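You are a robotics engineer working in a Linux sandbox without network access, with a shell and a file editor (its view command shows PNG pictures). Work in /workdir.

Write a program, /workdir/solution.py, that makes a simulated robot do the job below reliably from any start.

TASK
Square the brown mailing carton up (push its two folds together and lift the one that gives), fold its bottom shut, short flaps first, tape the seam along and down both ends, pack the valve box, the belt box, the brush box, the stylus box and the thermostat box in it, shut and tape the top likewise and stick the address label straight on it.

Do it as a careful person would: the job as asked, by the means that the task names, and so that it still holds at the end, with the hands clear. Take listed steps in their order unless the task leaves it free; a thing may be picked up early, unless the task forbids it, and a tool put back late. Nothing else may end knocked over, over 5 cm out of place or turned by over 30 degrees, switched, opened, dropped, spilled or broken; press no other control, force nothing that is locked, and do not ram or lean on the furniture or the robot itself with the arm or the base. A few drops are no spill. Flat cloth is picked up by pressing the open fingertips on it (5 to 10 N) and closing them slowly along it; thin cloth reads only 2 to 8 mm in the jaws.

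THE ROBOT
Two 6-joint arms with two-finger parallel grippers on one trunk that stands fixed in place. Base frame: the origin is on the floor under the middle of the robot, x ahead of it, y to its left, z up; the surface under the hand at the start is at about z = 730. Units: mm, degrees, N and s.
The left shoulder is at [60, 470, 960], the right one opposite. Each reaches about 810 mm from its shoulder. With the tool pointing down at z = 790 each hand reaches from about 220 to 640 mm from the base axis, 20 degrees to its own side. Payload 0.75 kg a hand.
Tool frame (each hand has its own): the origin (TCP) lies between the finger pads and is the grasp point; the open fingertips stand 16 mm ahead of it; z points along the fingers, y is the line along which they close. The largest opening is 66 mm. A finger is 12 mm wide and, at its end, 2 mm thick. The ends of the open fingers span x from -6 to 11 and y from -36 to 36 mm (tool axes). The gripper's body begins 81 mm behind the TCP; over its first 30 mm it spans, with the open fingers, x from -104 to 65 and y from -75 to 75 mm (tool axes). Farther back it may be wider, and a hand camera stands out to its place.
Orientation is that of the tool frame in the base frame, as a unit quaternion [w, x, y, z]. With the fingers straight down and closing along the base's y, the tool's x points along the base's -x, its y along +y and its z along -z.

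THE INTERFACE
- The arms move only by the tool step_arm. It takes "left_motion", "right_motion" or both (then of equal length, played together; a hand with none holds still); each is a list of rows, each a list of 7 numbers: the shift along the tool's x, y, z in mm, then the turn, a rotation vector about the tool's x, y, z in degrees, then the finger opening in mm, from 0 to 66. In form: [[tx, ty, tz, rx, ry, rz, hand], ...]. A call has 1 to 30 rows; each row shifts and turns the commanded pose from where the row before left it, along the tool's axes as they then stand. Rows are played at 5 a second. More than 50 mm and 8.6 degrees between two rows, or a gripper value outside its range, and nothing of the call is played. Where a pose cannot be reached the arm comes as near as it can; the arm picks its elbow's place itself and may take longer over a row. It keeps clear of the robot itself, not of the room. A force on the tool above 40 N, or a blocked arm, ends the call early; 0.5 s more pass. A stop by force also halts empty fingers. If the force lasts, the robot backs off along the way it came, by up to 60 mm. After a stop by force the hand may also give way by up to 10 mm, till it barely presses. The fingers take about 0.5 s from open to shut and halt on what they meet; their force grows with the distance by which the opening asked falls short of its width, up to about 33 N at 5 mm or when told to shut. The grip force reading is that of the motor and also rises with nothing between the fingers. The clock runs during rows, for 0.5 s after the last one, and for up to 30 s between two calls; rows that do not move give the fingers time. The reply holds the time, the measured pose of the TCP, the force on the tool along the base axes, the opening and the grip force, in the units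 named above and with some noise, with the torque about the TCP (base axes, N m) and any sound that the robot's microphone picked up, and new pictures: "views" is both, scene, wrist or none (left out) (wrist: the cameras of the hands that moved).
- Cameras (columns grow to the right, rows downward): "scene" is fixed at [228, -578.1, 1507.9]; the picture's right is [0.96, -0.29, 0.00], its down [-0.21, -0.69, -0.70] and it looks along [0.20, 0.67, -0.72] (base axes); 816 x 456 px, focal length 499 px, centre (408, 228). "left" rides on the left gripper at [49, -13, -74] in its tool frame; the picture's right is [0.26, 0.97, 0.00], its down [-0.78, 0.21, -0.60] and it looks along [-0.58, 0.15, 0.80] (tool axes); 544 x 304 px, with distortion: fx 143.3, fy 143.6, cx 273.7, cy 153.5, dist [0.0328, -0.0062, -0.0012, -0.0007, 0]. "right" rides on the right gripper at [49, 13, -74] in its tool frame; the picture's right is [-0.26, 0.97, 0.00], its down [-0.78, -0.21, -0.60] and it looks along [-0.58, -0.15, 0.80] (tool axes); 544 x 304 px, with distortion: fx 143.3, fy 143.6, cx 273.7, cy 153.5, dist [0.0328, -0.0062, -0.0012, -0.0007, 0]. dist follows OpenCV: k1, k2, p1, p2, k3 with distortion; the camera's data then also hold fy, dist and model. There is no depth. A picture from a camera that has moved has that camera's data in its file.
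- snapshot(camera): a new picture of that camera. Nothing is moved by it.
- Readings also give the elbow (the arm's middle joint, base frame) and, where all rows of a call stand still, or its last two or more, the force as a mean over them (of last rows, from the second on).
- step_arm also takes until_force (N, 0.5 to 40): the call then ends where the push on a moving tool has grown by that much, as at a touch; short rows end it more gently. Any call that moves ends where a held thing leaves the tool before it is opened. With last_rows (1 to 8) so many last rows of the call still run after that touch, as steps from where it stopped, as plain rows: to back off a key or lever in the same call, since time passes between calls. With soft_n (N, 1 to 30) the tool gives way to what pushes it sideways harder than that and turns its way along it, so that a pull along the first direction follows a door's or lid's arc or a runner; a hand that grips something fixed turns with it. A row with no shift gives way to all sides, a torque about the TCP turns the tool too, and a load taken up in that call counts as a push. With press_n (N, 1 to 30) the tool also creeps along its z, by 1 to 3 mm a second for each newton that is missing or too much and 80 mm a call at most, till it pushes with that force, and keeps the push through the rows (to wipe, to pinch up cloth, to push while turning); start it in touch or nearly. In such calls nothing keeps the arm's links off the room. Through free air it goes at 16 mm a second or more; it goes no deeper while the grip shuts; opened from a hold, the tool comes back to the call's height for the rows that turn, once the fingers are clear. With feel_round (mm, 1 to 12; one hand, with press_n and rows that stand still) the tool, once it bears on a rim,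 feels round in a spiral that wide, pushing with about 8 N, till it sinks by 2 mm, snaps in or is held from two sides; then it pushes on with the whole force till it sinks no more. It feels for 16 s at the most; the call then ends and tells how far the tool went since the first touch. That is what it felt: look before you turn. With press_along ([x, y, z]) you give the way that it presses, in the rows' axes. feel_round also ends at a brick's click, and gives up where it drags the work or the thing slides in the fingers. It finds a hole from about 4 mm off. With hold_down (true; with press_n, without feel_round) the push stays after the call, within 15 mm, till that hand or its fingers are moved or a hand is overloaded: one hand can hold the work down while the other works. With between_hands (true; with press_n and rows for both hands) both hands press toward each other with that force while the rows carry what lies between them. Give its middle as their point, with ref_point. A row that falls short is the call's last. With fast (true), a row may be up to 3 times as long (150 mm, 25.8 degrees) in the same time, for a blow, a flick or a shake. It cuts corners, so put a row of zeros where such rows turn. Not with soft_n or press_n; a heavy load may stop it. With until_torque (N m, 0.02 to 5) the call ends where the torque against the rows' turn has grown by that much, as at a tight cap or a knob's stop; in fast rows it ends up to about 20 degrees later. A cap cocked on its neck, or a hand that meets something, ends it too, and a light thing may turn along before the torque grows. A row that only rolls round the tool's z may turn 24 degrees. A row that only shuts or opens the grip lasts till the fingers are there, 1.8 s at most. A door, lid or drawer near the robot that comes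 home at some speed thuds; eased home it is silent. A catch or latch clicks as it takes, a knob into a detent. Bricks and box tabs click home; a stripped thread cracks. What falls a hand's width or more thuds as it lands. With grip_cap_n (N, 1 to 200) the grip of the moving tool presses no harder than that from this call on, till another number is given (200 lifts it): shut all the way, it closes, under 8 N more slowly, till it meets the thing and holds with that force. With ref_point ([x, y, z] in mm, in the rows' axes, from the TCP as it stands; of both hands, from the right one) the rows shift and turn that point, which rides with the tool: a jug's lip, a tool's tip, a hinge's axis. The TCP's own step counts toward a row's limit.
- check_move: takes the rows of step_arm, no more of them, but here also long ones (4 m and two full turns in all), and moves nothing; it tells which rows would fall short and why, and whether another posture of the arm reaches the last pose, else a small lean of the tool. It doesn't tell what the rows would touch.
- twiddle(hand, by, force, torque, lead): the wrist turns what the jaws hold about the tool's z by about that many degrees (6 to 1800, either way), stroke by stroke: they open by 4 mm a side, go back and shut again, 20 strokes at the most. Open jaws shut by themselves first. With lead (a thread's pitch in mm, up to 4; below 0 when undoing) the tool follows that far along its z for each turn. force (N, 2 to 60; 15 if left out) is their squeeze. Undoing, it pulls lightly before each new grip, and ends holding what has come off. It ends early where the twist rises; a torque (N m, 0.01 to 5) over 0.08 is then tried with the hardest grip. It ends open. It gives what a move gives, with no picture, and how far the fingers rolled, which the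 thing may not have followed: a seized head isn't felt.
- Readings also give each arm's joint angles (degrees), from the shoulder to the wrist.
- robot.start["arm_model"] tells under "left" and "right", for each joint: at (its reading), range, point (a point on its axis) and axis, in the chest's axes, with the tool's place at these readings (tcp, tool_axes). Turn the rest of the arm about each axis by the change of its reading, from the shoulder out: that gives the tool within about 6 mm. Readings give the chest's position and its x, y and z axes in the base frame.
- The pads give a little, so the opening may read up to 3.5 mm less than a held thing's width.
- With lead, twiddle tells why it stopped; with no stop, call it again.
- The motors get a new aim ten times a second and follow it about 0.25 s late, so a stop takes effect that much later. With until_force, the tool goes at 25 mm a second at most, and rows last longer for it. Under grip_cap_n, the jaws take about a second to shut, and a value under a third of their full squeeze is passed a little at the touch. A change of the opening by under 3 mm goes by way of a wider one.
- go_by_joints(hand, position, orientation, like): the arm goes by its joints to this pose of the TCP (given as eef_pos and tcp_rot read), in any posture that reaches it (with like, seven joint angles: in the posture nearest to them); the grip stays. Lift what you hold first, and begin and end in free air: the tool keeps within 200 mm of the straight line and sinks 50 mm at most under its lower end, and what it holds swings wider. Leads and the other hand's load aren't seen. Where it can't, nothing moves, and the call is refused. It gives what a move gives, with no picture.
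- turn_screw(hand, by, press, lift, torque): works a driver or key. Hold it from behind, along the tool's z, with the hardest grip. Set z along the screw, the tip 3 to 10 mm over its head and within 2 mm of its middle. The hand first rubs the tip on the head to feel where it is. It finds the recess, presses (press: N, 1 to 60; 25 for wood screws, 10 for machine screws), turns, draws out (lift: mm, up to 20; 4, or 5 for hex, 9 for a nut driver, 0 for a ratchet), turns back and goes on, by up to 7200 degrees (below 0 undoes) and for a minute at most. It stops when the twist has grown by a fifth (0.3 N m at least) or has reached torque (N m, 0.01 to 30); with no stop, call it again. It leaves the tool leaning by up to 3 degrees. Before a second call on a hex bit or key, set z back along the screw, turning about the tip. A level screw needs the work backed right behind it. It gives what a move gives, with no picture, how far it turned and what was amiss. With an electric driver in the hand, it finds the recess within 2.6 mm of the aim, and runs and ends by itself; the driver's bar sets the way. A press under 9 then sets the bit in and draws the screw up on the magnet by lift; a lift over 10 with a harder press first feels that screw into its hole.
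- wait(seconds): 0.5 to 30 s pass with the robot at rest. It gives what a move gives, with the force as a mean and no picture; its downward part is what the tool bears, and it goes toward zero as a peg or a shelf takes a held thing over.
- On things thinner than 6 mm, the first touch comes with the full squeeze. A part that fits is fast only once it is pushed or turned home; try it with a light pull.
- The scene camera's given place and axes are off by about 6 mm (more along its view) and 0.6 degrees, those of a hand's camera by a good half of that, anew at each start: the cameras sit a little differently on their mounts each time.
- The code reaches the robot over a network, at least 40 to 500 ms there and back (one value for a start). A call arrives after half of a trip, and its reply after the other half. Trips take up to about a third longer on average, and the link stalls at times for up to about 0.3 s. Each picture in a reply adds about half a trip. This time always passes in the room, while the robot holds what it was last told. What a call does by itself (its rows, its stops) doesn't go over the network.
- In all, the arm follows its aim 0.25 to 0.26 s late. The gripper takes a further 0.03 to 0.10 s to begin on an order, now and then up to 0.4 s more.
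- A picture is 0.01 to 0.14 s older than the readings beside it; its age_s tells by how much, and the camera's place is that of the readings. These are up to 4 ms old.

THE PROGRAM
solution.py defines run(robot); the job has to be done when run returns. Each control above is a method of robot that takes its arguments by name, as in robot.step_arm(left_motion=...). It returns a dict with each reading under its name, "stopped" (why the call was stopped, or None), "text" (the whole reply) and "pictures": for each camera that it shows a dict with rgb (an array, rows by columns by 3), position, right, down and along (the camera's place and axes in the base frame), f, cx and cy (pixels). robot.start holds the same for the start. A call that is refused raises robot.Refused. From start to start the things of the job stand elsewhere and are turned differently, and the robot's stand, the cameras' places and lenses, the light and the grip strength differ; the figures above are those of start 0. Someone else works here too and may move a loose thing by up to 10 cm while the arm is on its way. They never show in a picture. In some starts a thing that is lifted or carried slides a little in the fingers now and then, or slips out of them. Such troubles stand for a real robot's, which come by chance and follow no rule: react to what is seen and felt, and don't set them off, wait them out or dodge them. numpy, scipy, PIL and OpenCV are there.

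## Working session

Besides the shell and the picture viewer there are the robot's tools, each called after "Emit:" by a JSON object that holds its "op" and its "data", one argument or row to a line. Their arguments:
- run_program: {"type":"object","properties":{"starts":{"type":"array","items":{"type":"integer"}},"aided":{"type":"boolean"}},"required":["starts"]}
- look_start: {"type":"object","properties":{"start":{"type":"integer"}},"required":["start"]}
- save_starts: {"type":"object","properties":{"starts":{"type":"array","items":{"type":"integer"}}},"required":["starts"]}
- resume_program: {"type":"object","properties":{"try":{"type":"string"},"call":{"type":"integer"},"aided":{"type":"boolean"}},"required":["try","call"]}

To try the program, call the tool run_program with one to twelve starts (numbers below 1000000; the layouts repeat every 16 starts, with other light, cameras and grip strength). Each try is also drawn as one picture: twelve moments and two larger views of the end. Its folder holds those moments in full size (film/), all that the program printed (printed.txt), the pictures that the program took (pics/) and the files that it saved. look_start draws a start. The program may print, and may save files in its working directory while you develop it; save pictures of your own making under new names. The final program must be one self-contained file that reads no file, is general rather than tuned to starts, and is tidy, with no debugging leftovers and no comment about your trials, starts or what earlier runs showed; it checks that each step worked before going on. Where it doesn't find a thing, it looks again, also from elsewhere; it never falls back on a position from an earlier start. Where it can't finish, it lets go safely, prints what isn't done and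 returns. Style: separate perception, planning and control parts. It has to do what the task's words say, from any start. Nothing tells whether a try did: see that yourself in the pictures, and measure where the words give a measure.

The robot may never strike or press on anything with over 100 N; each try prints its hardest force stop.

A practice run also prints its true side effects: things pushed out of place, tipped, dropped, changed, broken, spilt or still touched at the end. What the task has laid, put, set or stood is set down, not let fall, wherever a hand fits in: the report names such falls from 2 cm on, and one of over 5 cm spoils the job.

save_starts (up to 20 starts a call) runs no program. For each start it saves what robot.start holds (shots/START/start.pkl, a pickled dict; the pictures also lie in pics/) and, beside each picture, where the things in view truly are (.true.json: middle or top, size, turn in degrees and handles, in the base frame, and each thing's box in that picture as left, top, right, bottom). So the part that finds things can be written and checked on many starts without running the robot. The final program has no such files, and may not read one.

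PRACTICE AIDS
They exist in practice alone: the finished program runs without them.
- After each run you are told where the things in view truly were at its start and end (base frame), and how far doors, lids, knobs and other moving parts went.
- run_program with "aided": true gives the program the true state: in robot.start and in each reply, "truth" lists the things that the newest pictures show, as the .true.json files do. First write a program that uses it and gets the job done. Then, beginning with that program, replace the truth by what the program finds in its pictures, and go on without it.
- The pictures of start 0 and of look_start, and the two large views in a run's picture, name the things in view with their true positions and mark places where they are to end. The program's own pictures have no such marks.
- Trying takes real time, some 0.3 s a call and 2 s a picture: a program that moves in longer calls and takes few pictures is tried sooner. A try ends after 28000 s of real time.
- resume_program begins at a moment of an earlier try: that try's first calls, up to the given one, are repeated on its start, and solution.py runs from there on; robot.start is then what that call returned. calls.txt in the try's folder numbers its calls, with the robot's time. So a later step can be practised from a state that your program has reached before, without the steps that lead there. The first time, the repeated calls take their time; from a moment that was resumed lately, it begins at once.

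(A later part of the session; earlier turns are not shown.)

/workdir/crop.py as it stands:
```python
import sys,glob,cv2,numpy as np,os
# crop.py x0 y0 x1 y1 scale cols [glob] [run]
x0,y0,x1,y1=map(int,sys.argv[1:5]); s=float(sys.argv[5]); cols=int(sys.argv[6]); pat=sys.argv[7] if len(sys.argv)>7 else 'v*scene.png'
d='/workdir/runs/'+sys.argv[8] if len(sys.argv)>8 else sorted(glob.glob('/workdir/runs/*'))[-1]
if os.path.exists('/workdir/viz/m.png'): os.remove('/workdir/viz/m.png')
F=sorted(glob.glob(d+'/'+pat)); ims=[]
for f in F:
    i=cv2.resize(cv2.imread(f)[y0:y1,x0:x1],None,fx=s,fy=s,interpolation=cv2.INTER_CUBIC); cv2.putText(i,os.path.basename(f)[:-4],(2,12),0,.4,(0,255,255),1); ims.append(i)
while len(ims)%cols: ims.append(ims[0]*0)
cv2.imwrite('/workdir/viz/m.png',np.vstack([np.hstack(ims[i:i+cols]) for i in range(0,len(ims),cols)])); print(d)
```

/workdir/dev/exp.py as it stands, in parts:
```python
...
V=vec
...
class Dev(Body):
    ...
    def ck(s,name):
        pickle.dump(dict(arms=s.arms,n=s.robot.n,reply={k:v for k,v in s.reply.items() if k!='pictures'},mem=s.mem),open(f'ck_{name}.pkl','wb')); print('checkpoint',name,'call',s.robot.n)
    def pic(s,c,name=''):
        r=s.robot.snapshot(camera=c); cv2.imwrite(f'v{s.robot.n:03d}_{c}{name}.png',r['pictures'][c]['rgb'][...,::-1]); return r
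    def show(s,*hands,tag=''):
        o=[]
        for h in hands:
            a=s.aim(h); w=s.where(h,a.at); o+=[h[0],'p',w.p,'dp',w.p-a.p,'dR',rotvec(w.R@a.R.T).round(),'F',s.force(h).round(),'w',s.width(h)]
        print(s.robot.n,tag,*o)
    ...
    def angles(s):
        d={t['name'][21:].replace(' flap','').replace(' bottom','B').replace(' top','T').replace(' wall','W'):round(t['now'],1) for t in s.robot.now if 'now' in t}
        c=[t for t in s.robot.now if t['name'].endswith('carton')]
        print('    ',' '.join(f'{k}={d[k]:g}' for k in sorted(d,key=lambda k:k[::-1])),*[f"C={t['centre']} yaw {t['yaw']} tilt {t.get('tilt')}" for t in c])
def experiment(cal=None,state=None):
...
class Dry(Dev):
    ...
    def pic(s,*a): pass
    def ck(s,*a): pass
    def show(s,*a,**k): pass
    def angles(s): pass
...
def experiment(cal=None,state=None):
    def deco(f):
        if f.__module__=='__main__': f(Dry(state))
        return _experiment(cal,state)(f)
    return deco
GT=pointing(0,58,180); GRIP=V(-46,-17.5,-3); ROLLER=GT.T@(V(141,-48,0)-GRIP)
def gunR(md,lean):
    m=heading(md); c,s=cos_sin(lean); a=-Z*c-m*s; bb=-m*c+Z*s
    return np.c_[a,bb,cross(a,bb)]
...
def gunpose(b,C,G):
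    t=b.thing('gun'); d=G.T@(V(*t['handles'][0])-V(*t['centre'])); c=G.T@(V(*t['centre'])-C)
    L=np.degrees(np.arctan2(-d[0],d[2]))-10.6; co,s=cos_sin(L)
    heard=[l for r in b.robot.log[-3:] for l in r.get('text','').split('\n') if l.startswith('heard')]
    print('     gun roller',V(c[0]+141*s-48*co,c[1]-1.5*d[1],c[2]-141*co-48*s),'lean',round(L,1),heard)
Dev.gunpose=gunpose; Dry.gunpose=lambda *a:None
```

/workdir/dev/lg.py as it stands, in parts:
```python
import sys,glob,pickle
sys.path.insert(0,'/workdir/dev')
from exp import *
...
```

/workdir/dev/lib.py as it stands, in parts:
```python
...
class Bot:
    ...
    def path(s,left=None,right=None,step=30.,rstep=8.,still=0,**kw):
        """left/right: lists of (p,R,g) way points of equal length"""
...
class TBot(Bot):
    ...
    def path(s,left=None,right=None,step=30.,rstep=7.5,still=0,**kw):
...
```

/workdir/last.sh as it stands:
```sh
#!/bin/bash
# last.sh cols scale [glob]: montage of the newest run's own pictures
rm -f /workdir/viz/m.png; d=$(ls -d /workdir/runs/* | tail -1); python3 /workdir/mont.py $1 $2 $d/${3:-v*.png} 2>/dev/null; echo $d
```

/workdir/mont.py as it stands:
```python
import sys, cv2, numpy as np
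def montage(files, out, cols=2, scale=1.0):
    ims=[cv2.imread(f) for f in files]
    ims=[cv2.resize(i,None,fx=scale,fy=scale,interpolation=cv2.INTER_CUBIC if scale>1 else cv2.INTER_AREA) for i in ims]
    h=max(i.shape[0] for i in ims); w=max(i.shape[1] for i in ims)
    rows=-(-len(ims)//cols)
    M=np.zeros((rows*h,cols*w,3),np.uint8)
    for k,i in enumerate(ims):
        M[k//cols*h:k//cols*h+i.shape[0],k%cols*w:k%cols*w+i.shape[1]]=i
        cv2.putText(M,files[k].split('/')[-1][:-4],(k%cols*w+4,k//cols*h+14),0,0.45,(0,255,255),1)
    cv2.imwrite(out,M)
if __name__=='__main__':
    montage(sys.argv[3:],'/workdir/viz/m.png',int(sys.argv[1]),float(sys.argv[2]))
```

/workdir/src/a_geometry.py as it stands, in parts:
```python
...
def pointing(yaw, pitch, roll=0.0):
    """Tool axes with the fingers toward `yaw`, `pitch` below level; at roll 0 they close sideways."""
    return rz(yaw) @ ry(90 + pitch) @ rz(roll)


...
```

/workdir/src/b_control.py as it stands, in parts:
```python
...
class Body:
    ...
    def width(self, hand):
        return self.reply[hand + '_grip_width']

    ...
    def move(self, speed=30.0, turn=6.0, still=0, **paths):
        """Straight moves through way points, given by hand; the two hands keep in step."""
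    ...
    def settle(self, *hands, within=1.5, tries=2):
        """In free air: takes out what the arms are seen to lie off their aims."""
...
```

View /workdir/viz/a.png

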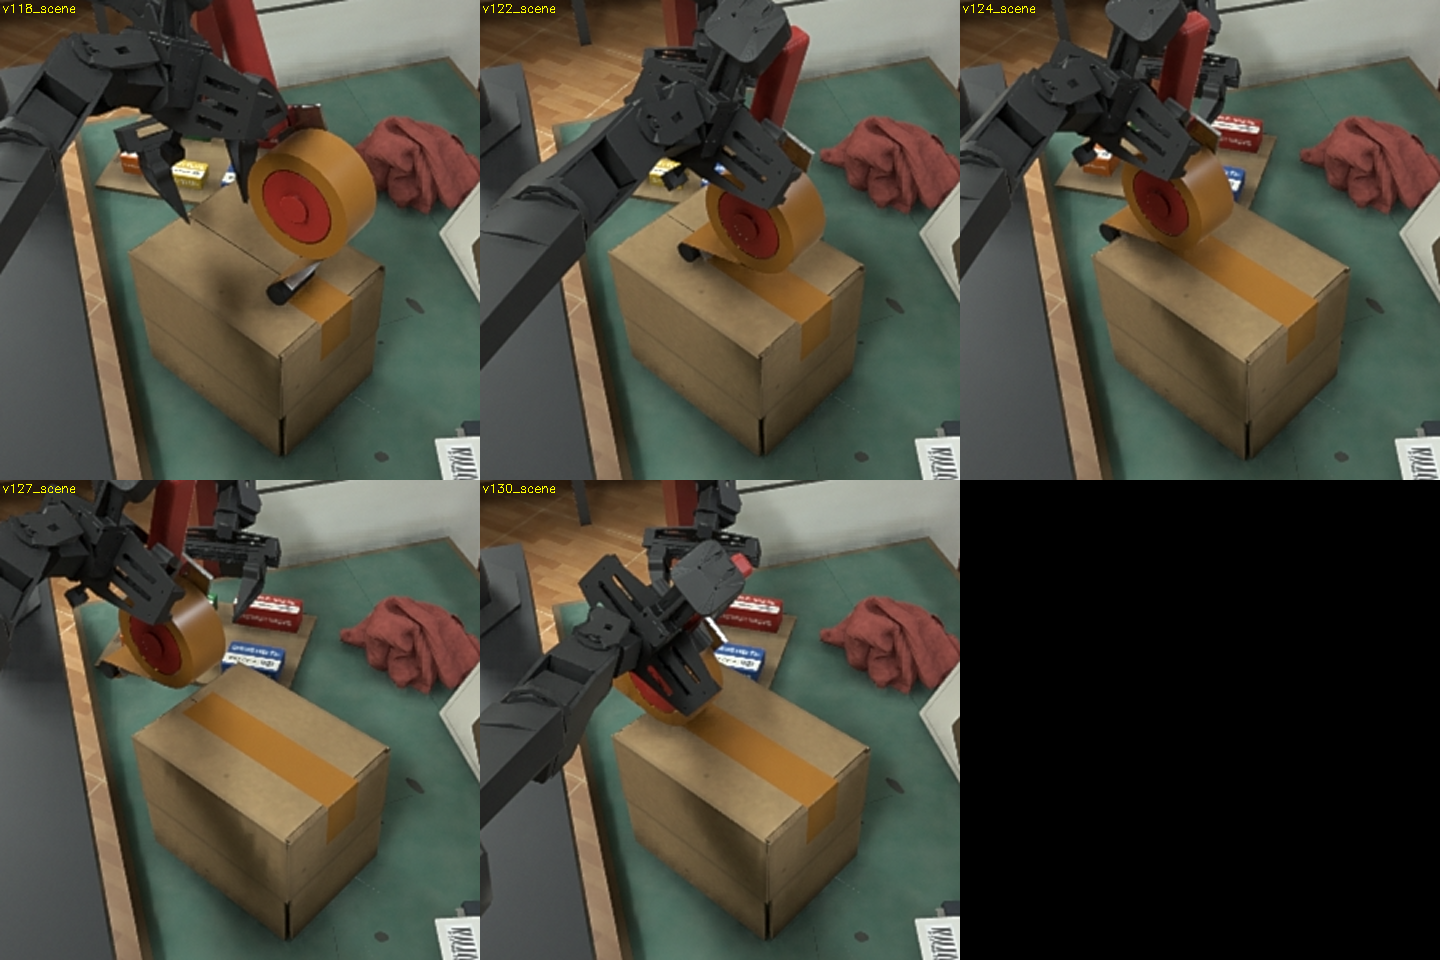

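View /workdir/viz/m.png

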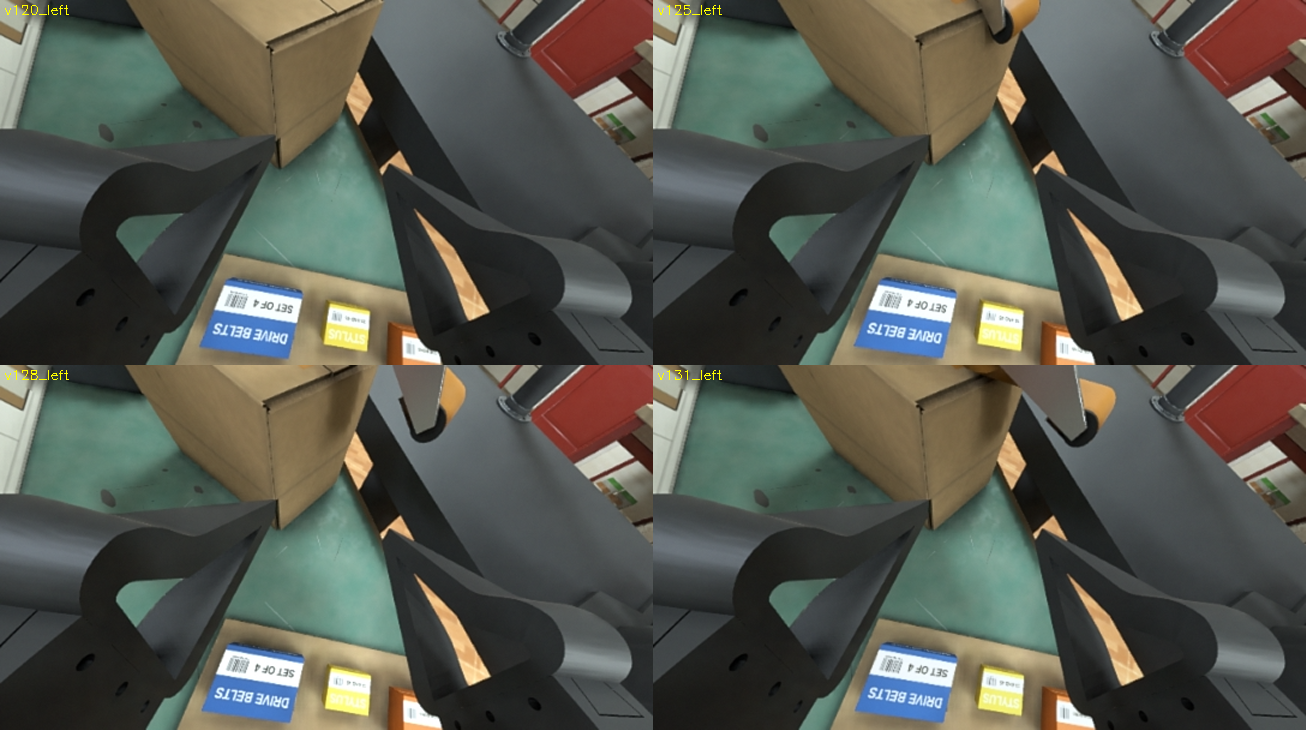

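```bash
cd /workdir && cat > solution.py <<'E'
import sys; sys.path.insert(0,'/workdir/dev')
from exp import *
@experiment(cal=0,state=('029','half'))
def run(b):
    C=V(368,0,915.5); yaw=-58; G=rz(yaw); md=yaw+180; U=G[:,0]
    def gun(u,z,lean,f=NO_FORCE,v=0): return Way(C+G@V(u,v,z),gunR(md,lean)@GT,None,f,ROLLER)
    def hold(u,z,f=0,g=66,v=0): return Way(C+G@V(u,v,z),G@pointing(-20,60,180),g,-f*Z,FINGERTIP)
    def rep(): b.show('right'); b.gunpose(C,G); b.angles()
    b.move(right=gun(20,12,-5,-5*Z-U),speed=8)
    b.move(left=hold(-55,30),speed=8)
    b.move(left=Way(C+G@V(-170,130,20),G@pointing(-80,20,0),66)); b.pic('left'); rep()
    b.move(right=gun(-80,12,-5,-5*Z-U),speed=8); b.pic('scene'); rep(); b.ck('end')
    b.move(right=[gun(-100,12,0,-3*Z-U),gun(-120,12,0,-U),gun(-135,12,0,-U)],speed=6); b.pic('scene'); b.pic('left'); rep()
    b.move(right=gun(-170,0,0,-U),speed=6); b.pic('scene'); b.pic('left'); rep()
    b.move(right=gun(-180,-30,0,-U),speed=6); b.pic('scene'); b.pic('left'); rep()
    b.move(right=gun(-165,-55,0,-U),speed=6); b.pic('scene'); b.pic('left'); rep()
    b.move(right=gun(-165,-55,-15,-U),speed=6); b.pic('scene'); b.pic('left'); rep()
E
python3 solution.py; cat > rep.sh <<'E'
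#!/bin/bash
# side by side: cropped scene pictures and wrist pictures of the newest run
cd /workdir; python3 crop.py $1 $2 $3 $4 ${5:-1.4} 3 >/dev/null; cp viz/m.png viz/a.png; ./last.sh 3 ${6:-0.8} 'v*[tt].png'
python3 - <<'P'
import cv2,numpy as np,os
ims=[cv2.imread(f) for f in('viz/a.png','viz/m.png') if os.path.exists(f)]; w=max(i.shape[1] for i in ims)
cv2.imwrite('viz/m.png',np.vstack([np.pad(i,((0,0),(0,w-i.shape[1]),(0,0))) for i in ims]))
P
E
chmod +x rep.sh
```

```text
r 3 q [ 57.   4.  93. -37.  32.  50.] min|q5| 32.0 maxstep 5.0 minq3 84.0
l 4 q [ -51.   13.   97.  -19.   44. -142.] min|q5| 40.0 maxstep 1.0 minq3 97.0Traceback (most recent call last):
  File "/workdir/solution.py", line 3, in <module>
    @experiment(cal=0,state=('029','half'))
     ~~~~~~~~~~^^^^^^^^^^^^^^^^^^^^^^^^^^^^
  File "/workdir/dev/exp.py", line 72, in deco
    if f.__module__=='__main__': f(Dry(state))
                                 ~^^^^^^^^^^^^
  File "/workdir/solution.py", line 11, in run
    b.move(left=Way(C+G@V(-170,130,20),G@pointing(-80,20,0),66)); b.pic('left'); rep()
    ~~~~~~^^^^^^^^^^^^^^^^^^^^^^^^^^^^^^^^^^^^^^^^^^^^^^^^^^^^^^
  File "/workdir/src/b_control.py", line 157, in move
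    self.play({hand: self.arms[hand].solve(ways) for hand, ways in fine.items()}, still)
                     ~~~~~~~~~~~~~~~~~~~~~^^^^^^
  File "/workdir/src/b_control.py", line 82, in solve
    raise Trouble(f'the {self.hand} hand cannot reach {way.p.round()}')
exp.Trouble: the left hand cannot reach [358. 121. 949.]
```

Emit:
{"op": "resume_program", "data": {
  "try": "029_start0",
  "call": 116,
  "aided": true
}}

```text
start 0: the program ran to its end; ended at 305 s after 3 calls; force stops 0; side effects: order gun is still touched; picture: runs/031_start0/film.png
truly, at the start (base frame, mm): brown mailing carton middle [394.0, 5.0, 732.0], turned -94.0 degrees; valve box middle [498.0, 416.0, 758.0], turned -32.0 degrees; brown mailing carton inside top [350.0, 8.0, 813.0], turned -94.0 degrees; belt box middle [445.0, 312.0, 751.0], turned -32.0 degrees; brush box middle [391.0, 477.0, 753.0], turned -32.0 degrees; stylus box middle [358.0, 361.0, 750.0], turned -32.0 degrees; thermostat box middle [294.0, 418.0, 755.0], turned -32.0 degrees; address label middle [545.0, -254.0, 805.0], turned -104.0 degrees; brown mailing carton left bottom flap middle [309.0, 41.0, 738.0], turned to 0.0 degrees (shut 90.0, open 0.0); brown mailing carton front bottom flap middle [303.0, 11.0, 732.0], turned to 0.0 degrees (shut 90.0, open 0.0); brown mailing carton left wall middle [396.0, 35.0, 738.0], turned to 2.0 degrees (shut 90.0, open 0.0); brown mailing carton back bottom flap middle [292.0, -149.0, 741.0], turned to 0.0 degrees (shut 90.0, open 0.0); brown mailing carton back wall middle [383.0, -155.0, 741.0], turned to 178.0 degrees (shut 90.0, open 0.0); brown mailing carton right bottom flap middle [294.0, -179.0, 735.0], turned to -0.0 degrees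 (shut 90.0, open 0.0); brown mailing carton left top flap middle [483.0, 29.0, 738.0], turned to 0.0 degrees (shut 90.0, open 0.0); order board middle [397.0, 401.0, 734.0], turned -122.0 degrees
truly, at the end (base frame, mm): brown mailing carton middle [297.0, -41.0, 861.0], turned -59.0 degrees; valve box middle [498.0, 416.0, 758.0], turned -32.0 degrees; brown mailing carton inside top [367.0, 1.0, 906.0], turned -59.0 degrees; belt box middle [445.0, 312.0, 751.0], turned -32.0 degrees; brush box middle [391.0, 477.0, 753.0], turned -32.0 degrees; stylus box middle [358.0, 361.0, 750.0], turned -32.0 degrees; thermostat box middle [294.0, 418.0, 755.0], turned -32.0 degrees; address label middle [545.0, -254.0, 805.0], turned -104.0 degrees; brown mailing carton left bottom flap middle [331.0, 61.0, 906.0], turned to 92.5 degrees (shut 90.0, open 0.0); red tape gun middle [410.0, -67.0, 1064.0], turned 158.0 degrees; brown mailing carton back bottom flap middle [403.0, 21.0, 912.0], turned to 90.5 degrees (shut 90.0, open 0.0); brown mailing carton front bottom flap middle [332.0, -20.0, 912.0], turned to 90.4 degrees (shut 90.0, open 0.0); brown mailing carton left wall middle [310.0, 96.0, 861.0], turned to 89.5 degrees (shut 90.0, open 0.0); brown mailing carton back wall middle [438.0, 42.0, 861.0], turned to 90.5 degrees (shut 90.0, open 0.0); brown mailing carton right bottom flap middle [405.0, -60.0, 906.0], turned to 93.0 degrees (shut 90.0, open 0.0); brown mailing carton right wall middle [425.0, -95.0, 861.0], turned to 89.5 degrees (shut 90.0, open 0.0)
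truly, parts that move: brown mailing carton left bottom flap turns from 90 (shut) to 0 (open) degrees: 0 at the start, 0 to 92.5 on the way, 92.5 at the end; brown mailing carton front bottom flap turns from 90 (shut) to 0 (open) degrees: 0 at the start, 0 to 90.4 on the way, 90.4 at the end; brown mailing carton left wall turns from 90 (shut) to 0 (open) degrees: 2 at the start, 2 to 89.5 on the way, 89.5 at the end; brown mailing carton back bottom flap turns from 90 (shut) to 0 (open) degrees: 0 at the start, 0 to 90.5 on the way, 90.5 at the end; brown mailing carton back wall turns from 90 (shut) to 0 (open) degrees: 178 at the start, 90.5 to 178 on the way, 90.5 at the end; brown mailing carton right bottom flap turns from 90 (shut) to 0 (open) degrees: -0 at the start, -0 to 93 on the way, 93 at the end; brown mailing carton left top flap turns from 90 (shut) to 0 (open) degrees: 0 at the start, 0 to 0 on the way, 0 at the end; brown mailing carton right wall turns from 90 (shut) to 0 (open) degrees: 89.5 at the start, 89.5 to 89.5 on the way, 89.5 at the end
TROUBLE the left hand cannot reach [358. 121. 949.]
  File "solution.py", line 11, in run
    b.move(left=Way(C+G@V(-170,130,20),G@pointing(-80,20,0),66)); b.pic('left'); rep()
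    ~~~~~~^^^^^^^^^^^^^^^^^^^^^^^^^^^^^^^^^^^^^^^^^^^^^^^^^^^^^^
```

```bash
cd /workdir && ./rep.sh 230 100 530 340
```

```text
/workdir/runs/031_start0
```

View /workdir/viz/m.png

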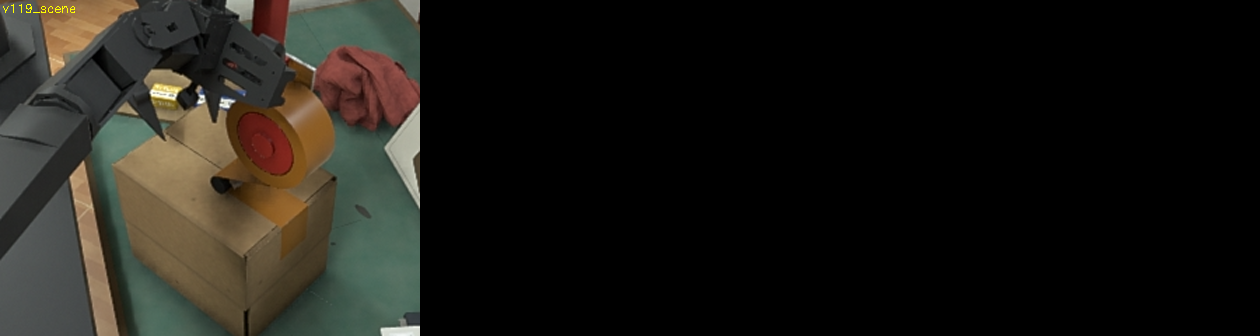

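```bash
cd /workdir && sed -i 's/Way(C+G@V(-170,130,20),G@pointing(-80,20,0),66)/Way(C+G@V(-190,130,-10),G@pointing(-62,5,180),66)/' solution.py && python3 solution.py
```

```text
r 3 q [ 57.   4.  93. -37.  32.  50.] min|q5| 32.0 maxstep 5.0 minq3 84.0
l 4 q [ -51.   13.   97.  -19.   44. -142.] min|q5| 40.0 maxstep 1.0 minq3 97.0
l 12 q [ -9.  39. 102. -70.  99. -36.] min|q5| 41.0 maxstep 16.0 minq3 97.0
r 13 q [ 69.  14.  80. -45.  42.  61.] min|q5| 32.0 maxstep 1.0 minq3 80.0
r 11 q [ 77.  26.  61. -47.  55.  59.] min|q5| 42.0 maxstep 3.0 minq3 61.0
r 7 q [ 79.  32.  53. -47.  58.  60.] min|q5| 55.0 maxstep 1.0 minq3 53.0
r 6 q [ 80.  34.  56. -50.  56.  64.] min|q5| 56.0 maxstep 1.0 minq3 53.0
r 5 q [ 79.  31.  65. -53.  51.  70.] min|q5| 51.0 maxstep 2.0 minq3 56.0
r 3 q [ 73.  21.  85. -57.  32.  87.] min|q5| 32.0 maxstep 7.0 minq3 65.0
```

Emit:
{"op": "resume_program", "data": {
  "try": "029_start0",
  "call": 116,
  "aided": true
}}

```text
start 0: the program ran to its end; ended at 325 s after 21 calls; force stops 0; side effects: order gun is still touched; picture: runs/032_start0/film.png
truly, at the start (base frame, mm): brown mailing carton middle [394.0, 5.0, 732.0], turned -94.0 degrees; valve box middle [498.0, 416.0, 758.0], turned -32.0 degrees; brown mailing carton inside top [350.0, 8.0, 813.0], turned -94.0 degrees; belt box middle [445.0, 312.0, 751.0], turned -32.0 degrees; brush box middle [391.0, 477.0, 753.0], turned -32.0 degrees; stylus box middle [358.0, 361.0, 750.0], turned -32.0 degrees; thermostat box middle [294.0, 418.0, 755.0], turned -32.0 degrees; address label middle [545.0, -254.0, 805.0], turned -104.0 degrees; brown mailing carton left bottom flap middle [309.0, 41.0, 738.0], turned to 0.0 degrees (shut 90.0, open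 0.0); brown mailing carton front bottom flap middle [303.0, 11.0, 732.0], turned to 0.0 degrees (shut 90.0, open 0.0); brown mailing carton left wall middle [396.0, 35.0, 738.0], turned to 2.0 degrees (shut 90.0, open 0.0); brown mailing carton back bottom flap middle [292.0, -149.0, 741.0], turned to 0.0 degrees (shut 90.0, open 0.0); brown mailing carton back wall middle [383.0, -155.0, 741.0], turned to 178.0 degrees (shut 90.0, open 0.0); brown mailing carton right bottom flap middle [294.0, -179.0, 735.0], turned to -0.0 degrees (shut 90.0, open 0.0); brown mailing carton left top flap middle [483.0, 29.0, 738.0], turned to 0.0 degrees (shut 90.0, open 0.0); order board middle [397.0, 401.0, 734.0], turned -122.0 degrees
truly, at the end (base frame, mm): brown mailing carton middle [297.0, -41.0, 861.0], turned -59.0 degrees; valve box middle [498.0, 416.0, 758.0], turned -32.0 degrees; brown mailing carton inside top [367.0, 1.0, 906.0], turned -59.0 degrees; belt box middle [445.0, 312.0, 751.0], turned -32.0 degrees; thermostat box middle [294.0, 418.0, 755.0], turned -32.0 degrees; address label middle [545.0, -254.0, 805.0], turned -104.0 degrees; red tape gun middle [314.0, 84.0, 1009.0], turned 122.0 degrees; brown mailing carton left bottom flap middle [331.0, 61.0, 907.0], turned to 92.1 degrees (shut 90.0, open 0.0); brown mailing carton left wall middle [310.0, 96.0, 861.0], turned to 89.5 degrees (shut 90.0, open 0.0); brown mailing carton front bottom flap middle [332.0, -20.0, 912.0], turned to 90.4 degrees (shut 90.0, open 0.0); brown mailing carton back bottom flap middle [403.0, 21.0, 912.0], turned to 90.4 degrees (shut 90.0, open 0.0); brown mailing carton left top flap middle [310.0, 96.0, 774.0], turned to -0.0 degrees (shut 90.0, open 0.0);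 brown mailing carton back wall middle [438.0, 42.0, 861.0], turned to 90.5 degrees (shut 90.0, open 0.0); brown mailing carton right bottom flap middle [405.0, -61.0, 906.0], turned to 93.0 degrees (shut 90.0, open 0.0); brown mailing carton back top flap middle [437.0, 42.0, 770.0], turned to 1.4 degrees (shut 90.0, open 0.0); order board middle [397.0, 401.0, 734.0], turned -122.0 degrees
truly, parts that move: brown mailing carton left bottom flap turns from 90 (shut) to 0 (open) degrees: 0 at the start, 0 to 92.5 on the way, 92.1 at the end; brown mailing carton front bottom flap turns from 90 (shut) to 0 (open) degrees: 0 at the start, 0 to 90.4 on the way, 90.4 at the end; brown mailing carton left wall turns from 90 (shut) to 0 (open) degrees: 2 at the start, 2 to 89.5 on the way, 89.5 at the end; brown mailing carton back bottom flap turns from 90 (shut) to 0 (open) degrees: 0 at the start, 0 to 90.5 on the way, 90.4 at the end; brown mailing carton back wall turns from 90 (shut) to 0 (open) degrees: 178 at the start, 90.5 to 178 on the way, 90.5 at the end; brown mailing carton right bottom flap turns from 90 (shut) to 0 (open) degrees: -0 at the start, -0 to 93 on the way, 93 at the end; brown mailing carton left top flap turns from 90 (shut) to 0 (open) degrees: 0 at the start, 0 to 0 on the way, -0 at the end; brown mailing carton right wall turns from 90 (shut) to 0 (open) degrees: 89.5 at the start, 89.5 to 89.5 on the way, 89.5 at the end
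120  r p [384.7 -17.4 927.9] dp [ 6.1 -0.5  0.4] dR [-1. -2.  0.] F [3. 7. 1.] w 22.1
     gun roller [24.7 -6.9 10.2] lean -3.0 []
     backB=90.5 leftB=92.5 rightB=93 frontB=90.4 backT=1.4 leftT=-0 backW=90.5 leftW=89.5 C=[297.0, -41.0, 861.0] yaw -59.0 tilt 90
122  r p [331.5  68.  927.8] dp [5.9 0.1 0.3] dR [-1. -2.  0.] F [-2. -9. -1.] w 22.1
     gun roller [-78.1  -6.4  10.7] lean -3.5 ['heard: rip, rip']
     backB=90.5 leftB=92.5 rightB=93 frontB=90.4 backT=1.4 leftT=-0 backW=90.5 leftW=89.5 C=[297.0, -41.0, 861.0] yaw -59.0 tilt 90
checkpoint end call 122
125  r p [309.6 118.2 934.9] dp [13.1  3.7  7.4] dR [-0. -4.  1.] F [ -2. -14.  -8.] w 22.1
     gun roller [-129.8    3.5   16.8] lean 2.2 []
     backB=90.5 leftB=92.5 rightB=93 frontB=90.4 backT=1.4 leftT=-0 backW=90.5 leftW=89.5 C=[297.0, -41.0, 861.0] yaw -59.0 tilt 90
128  r p [290.4 148.8 924.2] dp [12.5  4.6  8.7] dR [ 0. -4.  0.] F [ -2. -14.  -8.] w 22.1
     gun roller [-166.6    4.1    6.2] lean 1.7 []
     backB=90.5 leftB=92.5 frontB=90.4 backT=1.4 leftT=-0 backW=90.5 leftW=89.5 C=[297.0, -41.0, 861.0] yaw -59.0 tilt 90
131  r p [285.7 159.1 896.3] dp [13.   6.5 10.8] dR [ 1. -4.  0.] F [0. 2. 1.] w 22.1
     gun roller [-180.3    3.8  -21.2] lean 0.9 []
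     backB=90.5 leftB=92.5 frontB=90.4 backT=1.4 leftT=-0 backW=90.5 leftW=89.5 C=[297.0, -41.0, 861.0] yaw -59.0 tilt 90
134  r p [289.9 151.5 869.6] dp [ 9.3 11.6  9.1] dR [ 1. -4.  1.] F [ 3. 15. -0.] w 22.1
     gun roller [-170.1    5.1  -48.5] lean 1.2 ['heard: snap']
     backB=90.4 leftB=92.3 frontB=90.4 backT=1.4 leftT=-0 backW=90.5 leftW=89.5 C=[297.0, -41.0, 861.0] yaw -59.0 tilt 90
137  r p [275.2 160.7 889. ] dp [-5.4 20.8 28.5] dR [ 3. -3.  2.] F [1. 9. 5.] w 22.1
     gun roller [-184.8   -0.   -28.9] lean -16.0 []
     backB=90.4 leftB=92.1 rightB=93 frontB=90.4 backT=1.4 leftT=-0 backW=90.5 leftW=89.5 C=[297.0, -41.0, 861.0] yaw -59.0 tilt 90
```

```bash
cd /workdir && ./rep.sh 230 100 530 340
```

```text
/workdir/runs/032_start0
```

View /workdir/viz/m.png

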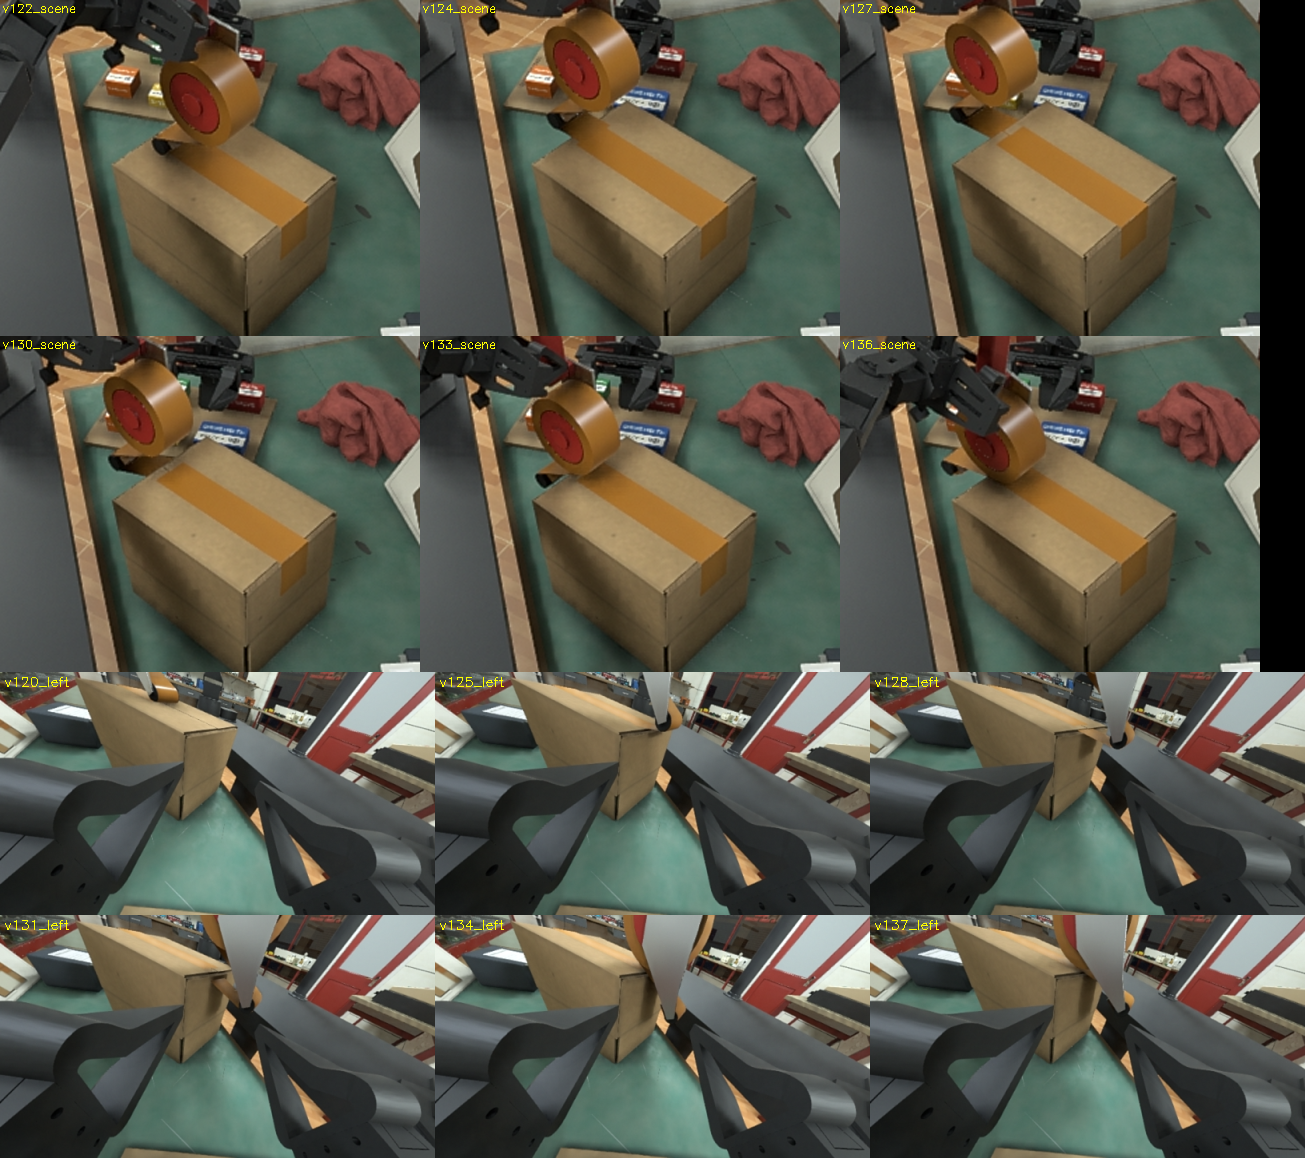

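```bash
cd /workdir && python3 crop.py 170 0 370 170 3.4 2 'v1[23][8147]*left.png'
```

```text
/workdir/runs/032_start0
```

View /workdir/viz/m.png

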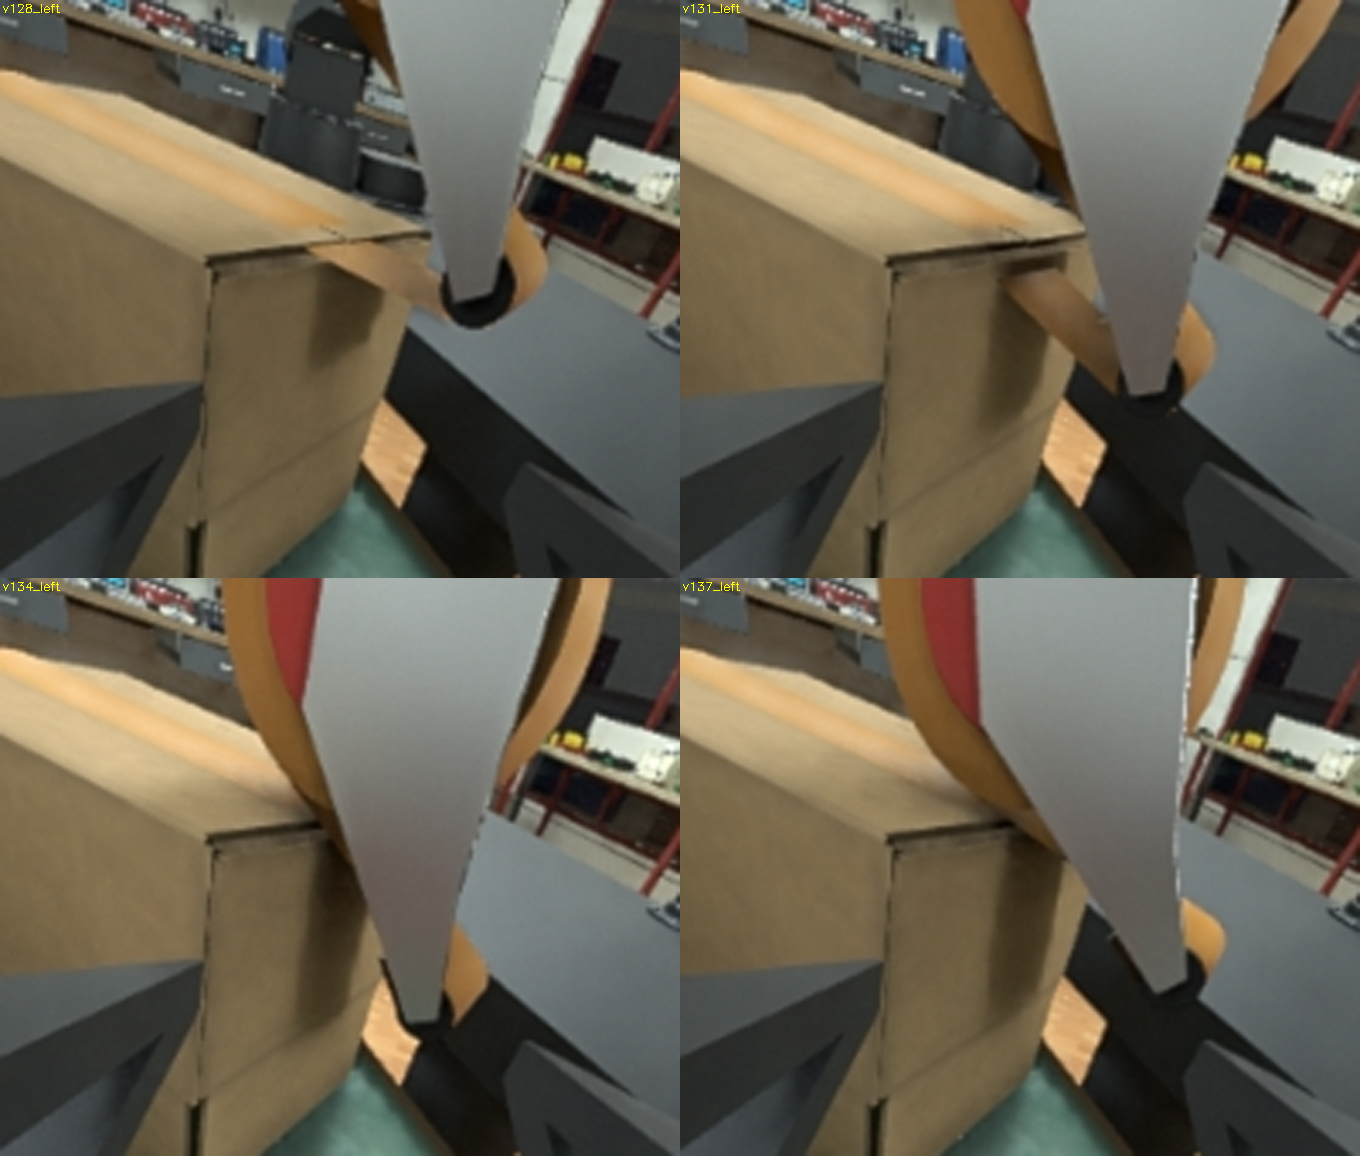

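```bash
cd /workdir && sed -i "s/heard=\[l for r in b.robot.log\[-3:\]/heard=[l for r in b.robot.log[getattr(b,'_h',0):]/; s/^    print('     gun roller'/    b._h=len(b.robot.log); print('     gun roller'/" dev/exp.py && cat > solution.py <<'E'
import sys; sys.path.insert(0,'/workdir/dev')
from exp import *
@experiment(cal=0,state=('032','end'))
def run(b):
    C=V(368,0,915.5); yaw=-58; G=rz(yaw); md=yaw+180; U=G[:,0]
    def gun(u,z,lean,f=NO_FORCE,v=0): return Way(C+G@V(u,v,z),gunR(md,lean)@GT,None,f,ROLLER)
    def rep(): print('w',b.width('right'),end=''); b.gunpose(C,G)
    for L in (-15,-22,-26,-30,-34,-38,-42,-46):
        b.move(right=gun(-80,12,L,-3*Z),speed=8,turn=3); rep()
    b.pic('scene')
    b.move(right=gun(-80,60,-20)); b.move(right=gun(160,60,-10,v=-45)); b.move(right=gun(150,-60,-10,v=-45)); b.settle('right'); rep(); b.angles()
    b.move(right=gun(122,-60,-10,-.5*U,v=-45),speed=4); rep(); b.angles()
    b.move(right=gun(110,-10,-10,-.5*U,v=-45),speed=5); rep(); b.angles()
    b.move(right=gun(160,-10,-10,v=-45),speed=8); rep(); b.move(right=gun(160,100,20,v=-45),speed=12); rep(); b.pic('scene')
E
python3 solution.py
```

```text
r 4 q [ 63.   9.  90. -40.  30.  65.] min|q5| 30.0 maxstep 3.0 minq3 80.0
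w 22.1r 3 q [ 59.   6.  96. -35.  22.  66.] min|q5| 22.0 maxstep 3.0 minq3 90.0
w 22.1r 2 q [ 57.   6.  99. -31.  16.  64.] min|q5| 16.0 maxstep 3.0 minq3 96.0
w 22.1r 2 q [ 55.   5. 102. -24.  11.  60.] min|q5| 11.0 maxstep 4.0 minq3 99.0
w 22.1r 2 q [ 52.   5. 105.  -7.   6.  46.] min|q5| 6.0 maxstep 11.0 minq3 102.0
w 22.1r 2 q [ 50.   5. 108.  52.   4. -10.] min|q5| 4.0 maxstep 38.0 minq3 105.0
w 22.1r 2 q [ 48.   5. 110. 108.   7. -64.] min|q5| 4.0 maxstep 37.0 minq3 108.0
w 22.1r 2 q [ 46.   6. 113. 124.  12. -77.] min|q5| 7.0 maxstep 10.0 minq3 110.0
w 22.1Traceback (most recent call last):
  File "/workdir/solution.py", line 3, in <module>
    @experiment(cal=0,state=('032','end'))
     ~~~~~~~~~~^^^^^^^^^^^^^^^^^^^^^^^^^^^
  File "/workdir/dev/exp.py", line 72, in deco
    if f.__module__=='__main__': f(Dry(state))
                                 ~^^^^^^^^^^^^
  File "/workdir/solution.py", line 11, in run
    b.move(right=gun(-80,60,-20)); b.move(right=gun(160,60,-10,v=-45)); b.move(right=gun(150,-60,-10,v=-45)); b.settle('right'); rep(); b.angles()
    ~~~~~~^^^^^^^^^^^^^^^^^^^^^^^
  File "/workdir/src/b_control.py", line 157, in move
    self.play({hand: self.arms[hand].solve(ways) for hand, ways in fine.items()}, still)
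                     ~~~~~~~~~~~~~~~~~~~~~^^^^^^
  File "/workdir/src/b_control.py", line 82, in solve
    raise Trouble(f'the {self.hand} hand cannot reach {way.p.round()}')
exp.Trouble: the right hand cannot reach [326.  68. 947.]
```

```bash
cd /workdir && python3 - <<'E'
s=open('solution.py').read()
s=s.replace("    for L in","    b.move(right=gun(30,12,0,-3*Z),speed=8); rep(); b.pic('scene')\n    for L in").replace("gun(-80,12,L","gun(30,12,L").replace("gun(-80,60,-20)","gun(30,60,-20)")
open('solution.py','w').write(s)
E
python3 solution.py
```

```text
r 14 q [ 59.   5.  91. -41.  36.  50.] min|q5| 36.0 maxstep 1.0 minq3 80.0
w 22.1r 5 q [ 48.   1. 100. -17.  21.  37.] min|q5| 21.0 maxstep 7.0 minq3 91.0
w 22.1r 3 q [ 43.  -0. 104.   7.  16.  18.] min|q5| 16.0 maxstep 10.0 minq3 100.0
w 22.1r 2 q [ 40.  -0. 106.  27.  14.   1.] min|q5| 14.0 maxstep 10.0 minq3 104.0
w 22.1r 2 q [ 37.   0. 108.  48.  14. -19.] min|q5| 14.0 maxstep 11.0 minq3 106.0
w 22.1r 2 q [ 35.   1. 110.  67.  16. -35.] min|q5| 14.0 maxstep 10.0 minq3 108.0
w 22.1r 2 q [ 32.   2. 112.  82.  19. -48.] min|q5| 16.0 maxstep 8.0 minq3 110.0
w 22.1r 2 q [ 30.   3. 113.  92.  23. -56.] min|q5| 19.0 maxstep 6.0 minq3 112.0
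w 22.1r 2 q [ 28.   4. 115.  99.  27. -61.] min|q5| 23.0 maxstep 4.0 minq3 113.0
w 22.1r 5 q [45. -1. 95. -1. 26. 24.] min|q5| 18.0 maxstep 26.0 minq3 95.0
r 5 q [ 31. -12. 103.  12.  31.  -3.] min|q5| 26.0 maxstep 6.0 minq3 95.0
r 5 q [ 33.  -6. 121.  34.   8. -25.] min|q5| 8.0 maxstep 11.0 minq3 103.0
w 22.1r 8 q [ 38.  -6. 121.  -0.   7.  12.] min|q5| 7.0 maxstep 5.0 minq3 121.0
w 22.1r 11 q [ 40.  -9. 114.  -7.  17.  19.] min|q5| 7.0 maxstep 1.0 minq3 114.0
w 22.1r 7 q [ 31. -10. 115.  21.  18. -12.] min|q5| 17.0 maxstep 5.0 minq3 114.0
w 22.1r 10 q [ 58.  -5.  88. -43.  52.  28.] min|q5| 18.0 maxstep 14.0 minq3 88.0
w 22.1
```

Emit:
{"op": "resume_program", "data": {
  "try": "032_start0",
  "call": 122,
  "aided": true
}}

```text
start 0: the program ran to its end; ended at 343 s after 21 calls; force stops 0; side effects: order gun is still touched; picture: runs/033_start0/film.png
truly, at the start (base frame, mm): brown mailing carton middle [394.0, 5.0, 732.0], turned -94.0 degrees; valve box middle [498.0, 416.0, 758.0], turned -32.0 degrees; brown mailing carton inside top [350.0, 8.0, 813.0], turned -94.0 degrees; belt box middle [445.0, 312.0, 751.0], turned -32.0 degrees; brush box middle [391.0, 477.0, 753.0], turned -32.0 degrees; stylus box middle [358.0, 361.0, 750.0], turned -32.0 degrees; thermostat box middle [294.0, 418.0, 755.0], turned -32.0 degrees; address label middle [545.0, -254.0, 805.0], turned -104.0 degrees; brown mailing carton left bottom flap middle [309.0, 41.0, 738.0], turned to 0.0 degrees (shut 90.0, open 0.0); brown mailing carton front bottom flap middle [303.0, 11.0, 732.0], turned to 0.0 degrees (shut 90.0, open 0.0); brown mailing carton left wall middle [396.0, 35.0, 738.0], turned to 2.0 degrees (shut 90.0, open 0.0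); brown mailing carton back bottom flap middle [292.0, -149.0, 741.0], turned to 0.0 degrees (shut 90.0, open 0.0); brown mailing carton back wall middle [383.0, -155.0, 741.0], turned to 178.0 degrees (shut 90.0, open 0.0); brown mailing carton right bottom flap middle [294.0, -179.0, 735.0], turned to -0.0 degrees (shut 90.0, open 0.0); brown mailing carton left top flap middle [483.0, 29.0, 738.0], turned to 0.0 degrees (shut 90.0, open 0.0); order board middle [397.0, 401.0, 734.0], turned -122.0 degrees
truly, at the end (base frame, mm): brown mailing carton middle [282.0, -19.0, 861.0], turned -63.0 degrees; valve box middle [498.0, 416.0, 758.0], turned -32.0 degrees; brown mailing carton inside top [355.0, 18.0, 906.0], turned -63.0 degrees; belt box middle [445.0, 312.0, 751.0], turned -32.0 degrees; brush box middle [391.0, 477.0, 753.0], turned -32.0 degrees; stylus box middle [358.0, 361.0, 750.0], turned -32.0 degrees; thermostat box middle [294.0, 418.0, 755.0], turned -32.0 degrees; address label middle [545.0, -254.0, 805.0], turned -104.0 degrees; red tape gun middle [413.0, -167.0, 1166.0], turned -66.0 degrees; brown mailing carton left wall middle [304.0, 118.0, 861.0], turned to 89.5 degrees (shut 90.0, open 0.0); brown mailing carton left bottom flap middle [323.0, 81.0, 907.0], turned to 92.0 degrees (shut 90.0, open 0.0); brown mailing carton back wall middle [428.0, 55.0, 861.0], turned to 90.5 degrees (shut 90.0, open 0.0); brown mailing carton back bottom flap middle [392.0, 36.0, 912.0], turned to 90.4 degrees (shut 90.0, open 0.0); brown mailing carton front bottom flap middle [318.0, 0.0, 912.0], turned to 90.3 degrees (shut 90.0, open 0.0); order board middle [397.0, 401.0, 734.0], turned -122.0 degrees; brown mailing carton right bottom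 flap middle [388.0, -45.0, 906.0], turned to 92.8 degrees (shut 90.0, open 0.0)
truly, parts that move: brown mailing carton left bottom flap turns from 90 (shut) to 0 (open) degrees: 0 at the start, 0 to 92.5 on the way, 92 at the end; brown mailing carton front bottom flap turns from 90 (shut) to 0 (open) degrees: 0 at the start, 0 to 90.4 on the way, 90.3 at the end; brown mailing carton left wall turns from 90 (shut) to 0 (open) degrees: 2 at the start, 2 to 89.5 on the way, 89.5 at the end; brown mailing carton back bottom flap turns from 90 (shut) to 0 (open) degrees: 0 at the start, 0 to 90.5 on the way, 90.4 at the end; brown mailing carton back wall turns from 90 (shut) to 0 (open) degrees: 178 at the start, 90.5 to 178 on the way, 90.5 at the end; brown mailing carton right bottom flap turns from 90 (shut) to 0 (open) degrees: -0 at the start, -0 to 93 on the way, 92.8 at the end; brown mailing carton left top flap turns from 90 (shut) to 0 (open) degrees: 0 at the start, 0 to 0 on the way, 0 at the end; brown mailing carton right wall turns from 90 (shut) to 0 (open) degrees: 89.5 at the start, 89.5 to 89.5 on the way, 89.5 at the end
w 21.6     gun roller [43.4  1.  11.2] lean 3.0 ['heard: rip']
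w 21.6     gun roller [46.5 -2.2 10.3] lean -11.0 ['heard: snap, rip']
w 21.6     gun roller [42.5 -2.2 10.7] lean -18.9 []
w 21.6     gun roller [43.4 -2.4  8.6] lean -22.5 []
w 21.6     gun roller [41.1 -4.2  9.7] lean -27.0 []
w 21.6     gun roller [38.6 -5.9  9. ] lean -31.8 []
w 21.6     gun roller [35.2 -6.2  9.7] lean -36.5 ['heard: rip']
w 21.6     gun roller [32.8 -7.2  9. ] lean -40.7 []
w 21.6     gun roller [33.8 -6.1  8.4] lean -44.0 []
w 21.8     gun roller [148.1 -55.6 -61.9] lean -10.9 ['heard: snap']
     backB=90.5 leftB=92.4 frontB=90.3 rightT=-0 backW=90.5 leftW=89.5 C=[297.0, -41.0, 861.0] yaw -59.0 tilt 90
w 21.8     gun roller [117.  -62.1 -62.1] lean -11.5 []
     backB=90.4 leftB=92.4 frontB=90.3 rightT=-0 backW=90.5 leftW=89.5 C=[291.0, -33.0, 861.0] yaw -60.0 tilt 90
w 21.8     gun roller [102.5 -60.  -12.4] lean -12.0 []
     backB=90.4 leftB=92.1 frontB=90.3 frontT=0.8 backW=90.5 leftW=89.5 C=[283.0, -20.0, 861.0] yaw -63.0 tilt 90
w 21.8     gun roller [152.3 -57.6  -9.9] lean -11.7 []
w 21.8     gun roller [173.3 -58.5 101.8] lean 22.0 []
```

```bash
cd /workdir && python3 crop.py 230 100 530 380 1.6 3
```

```text
/workdir/runs/033_start0
```

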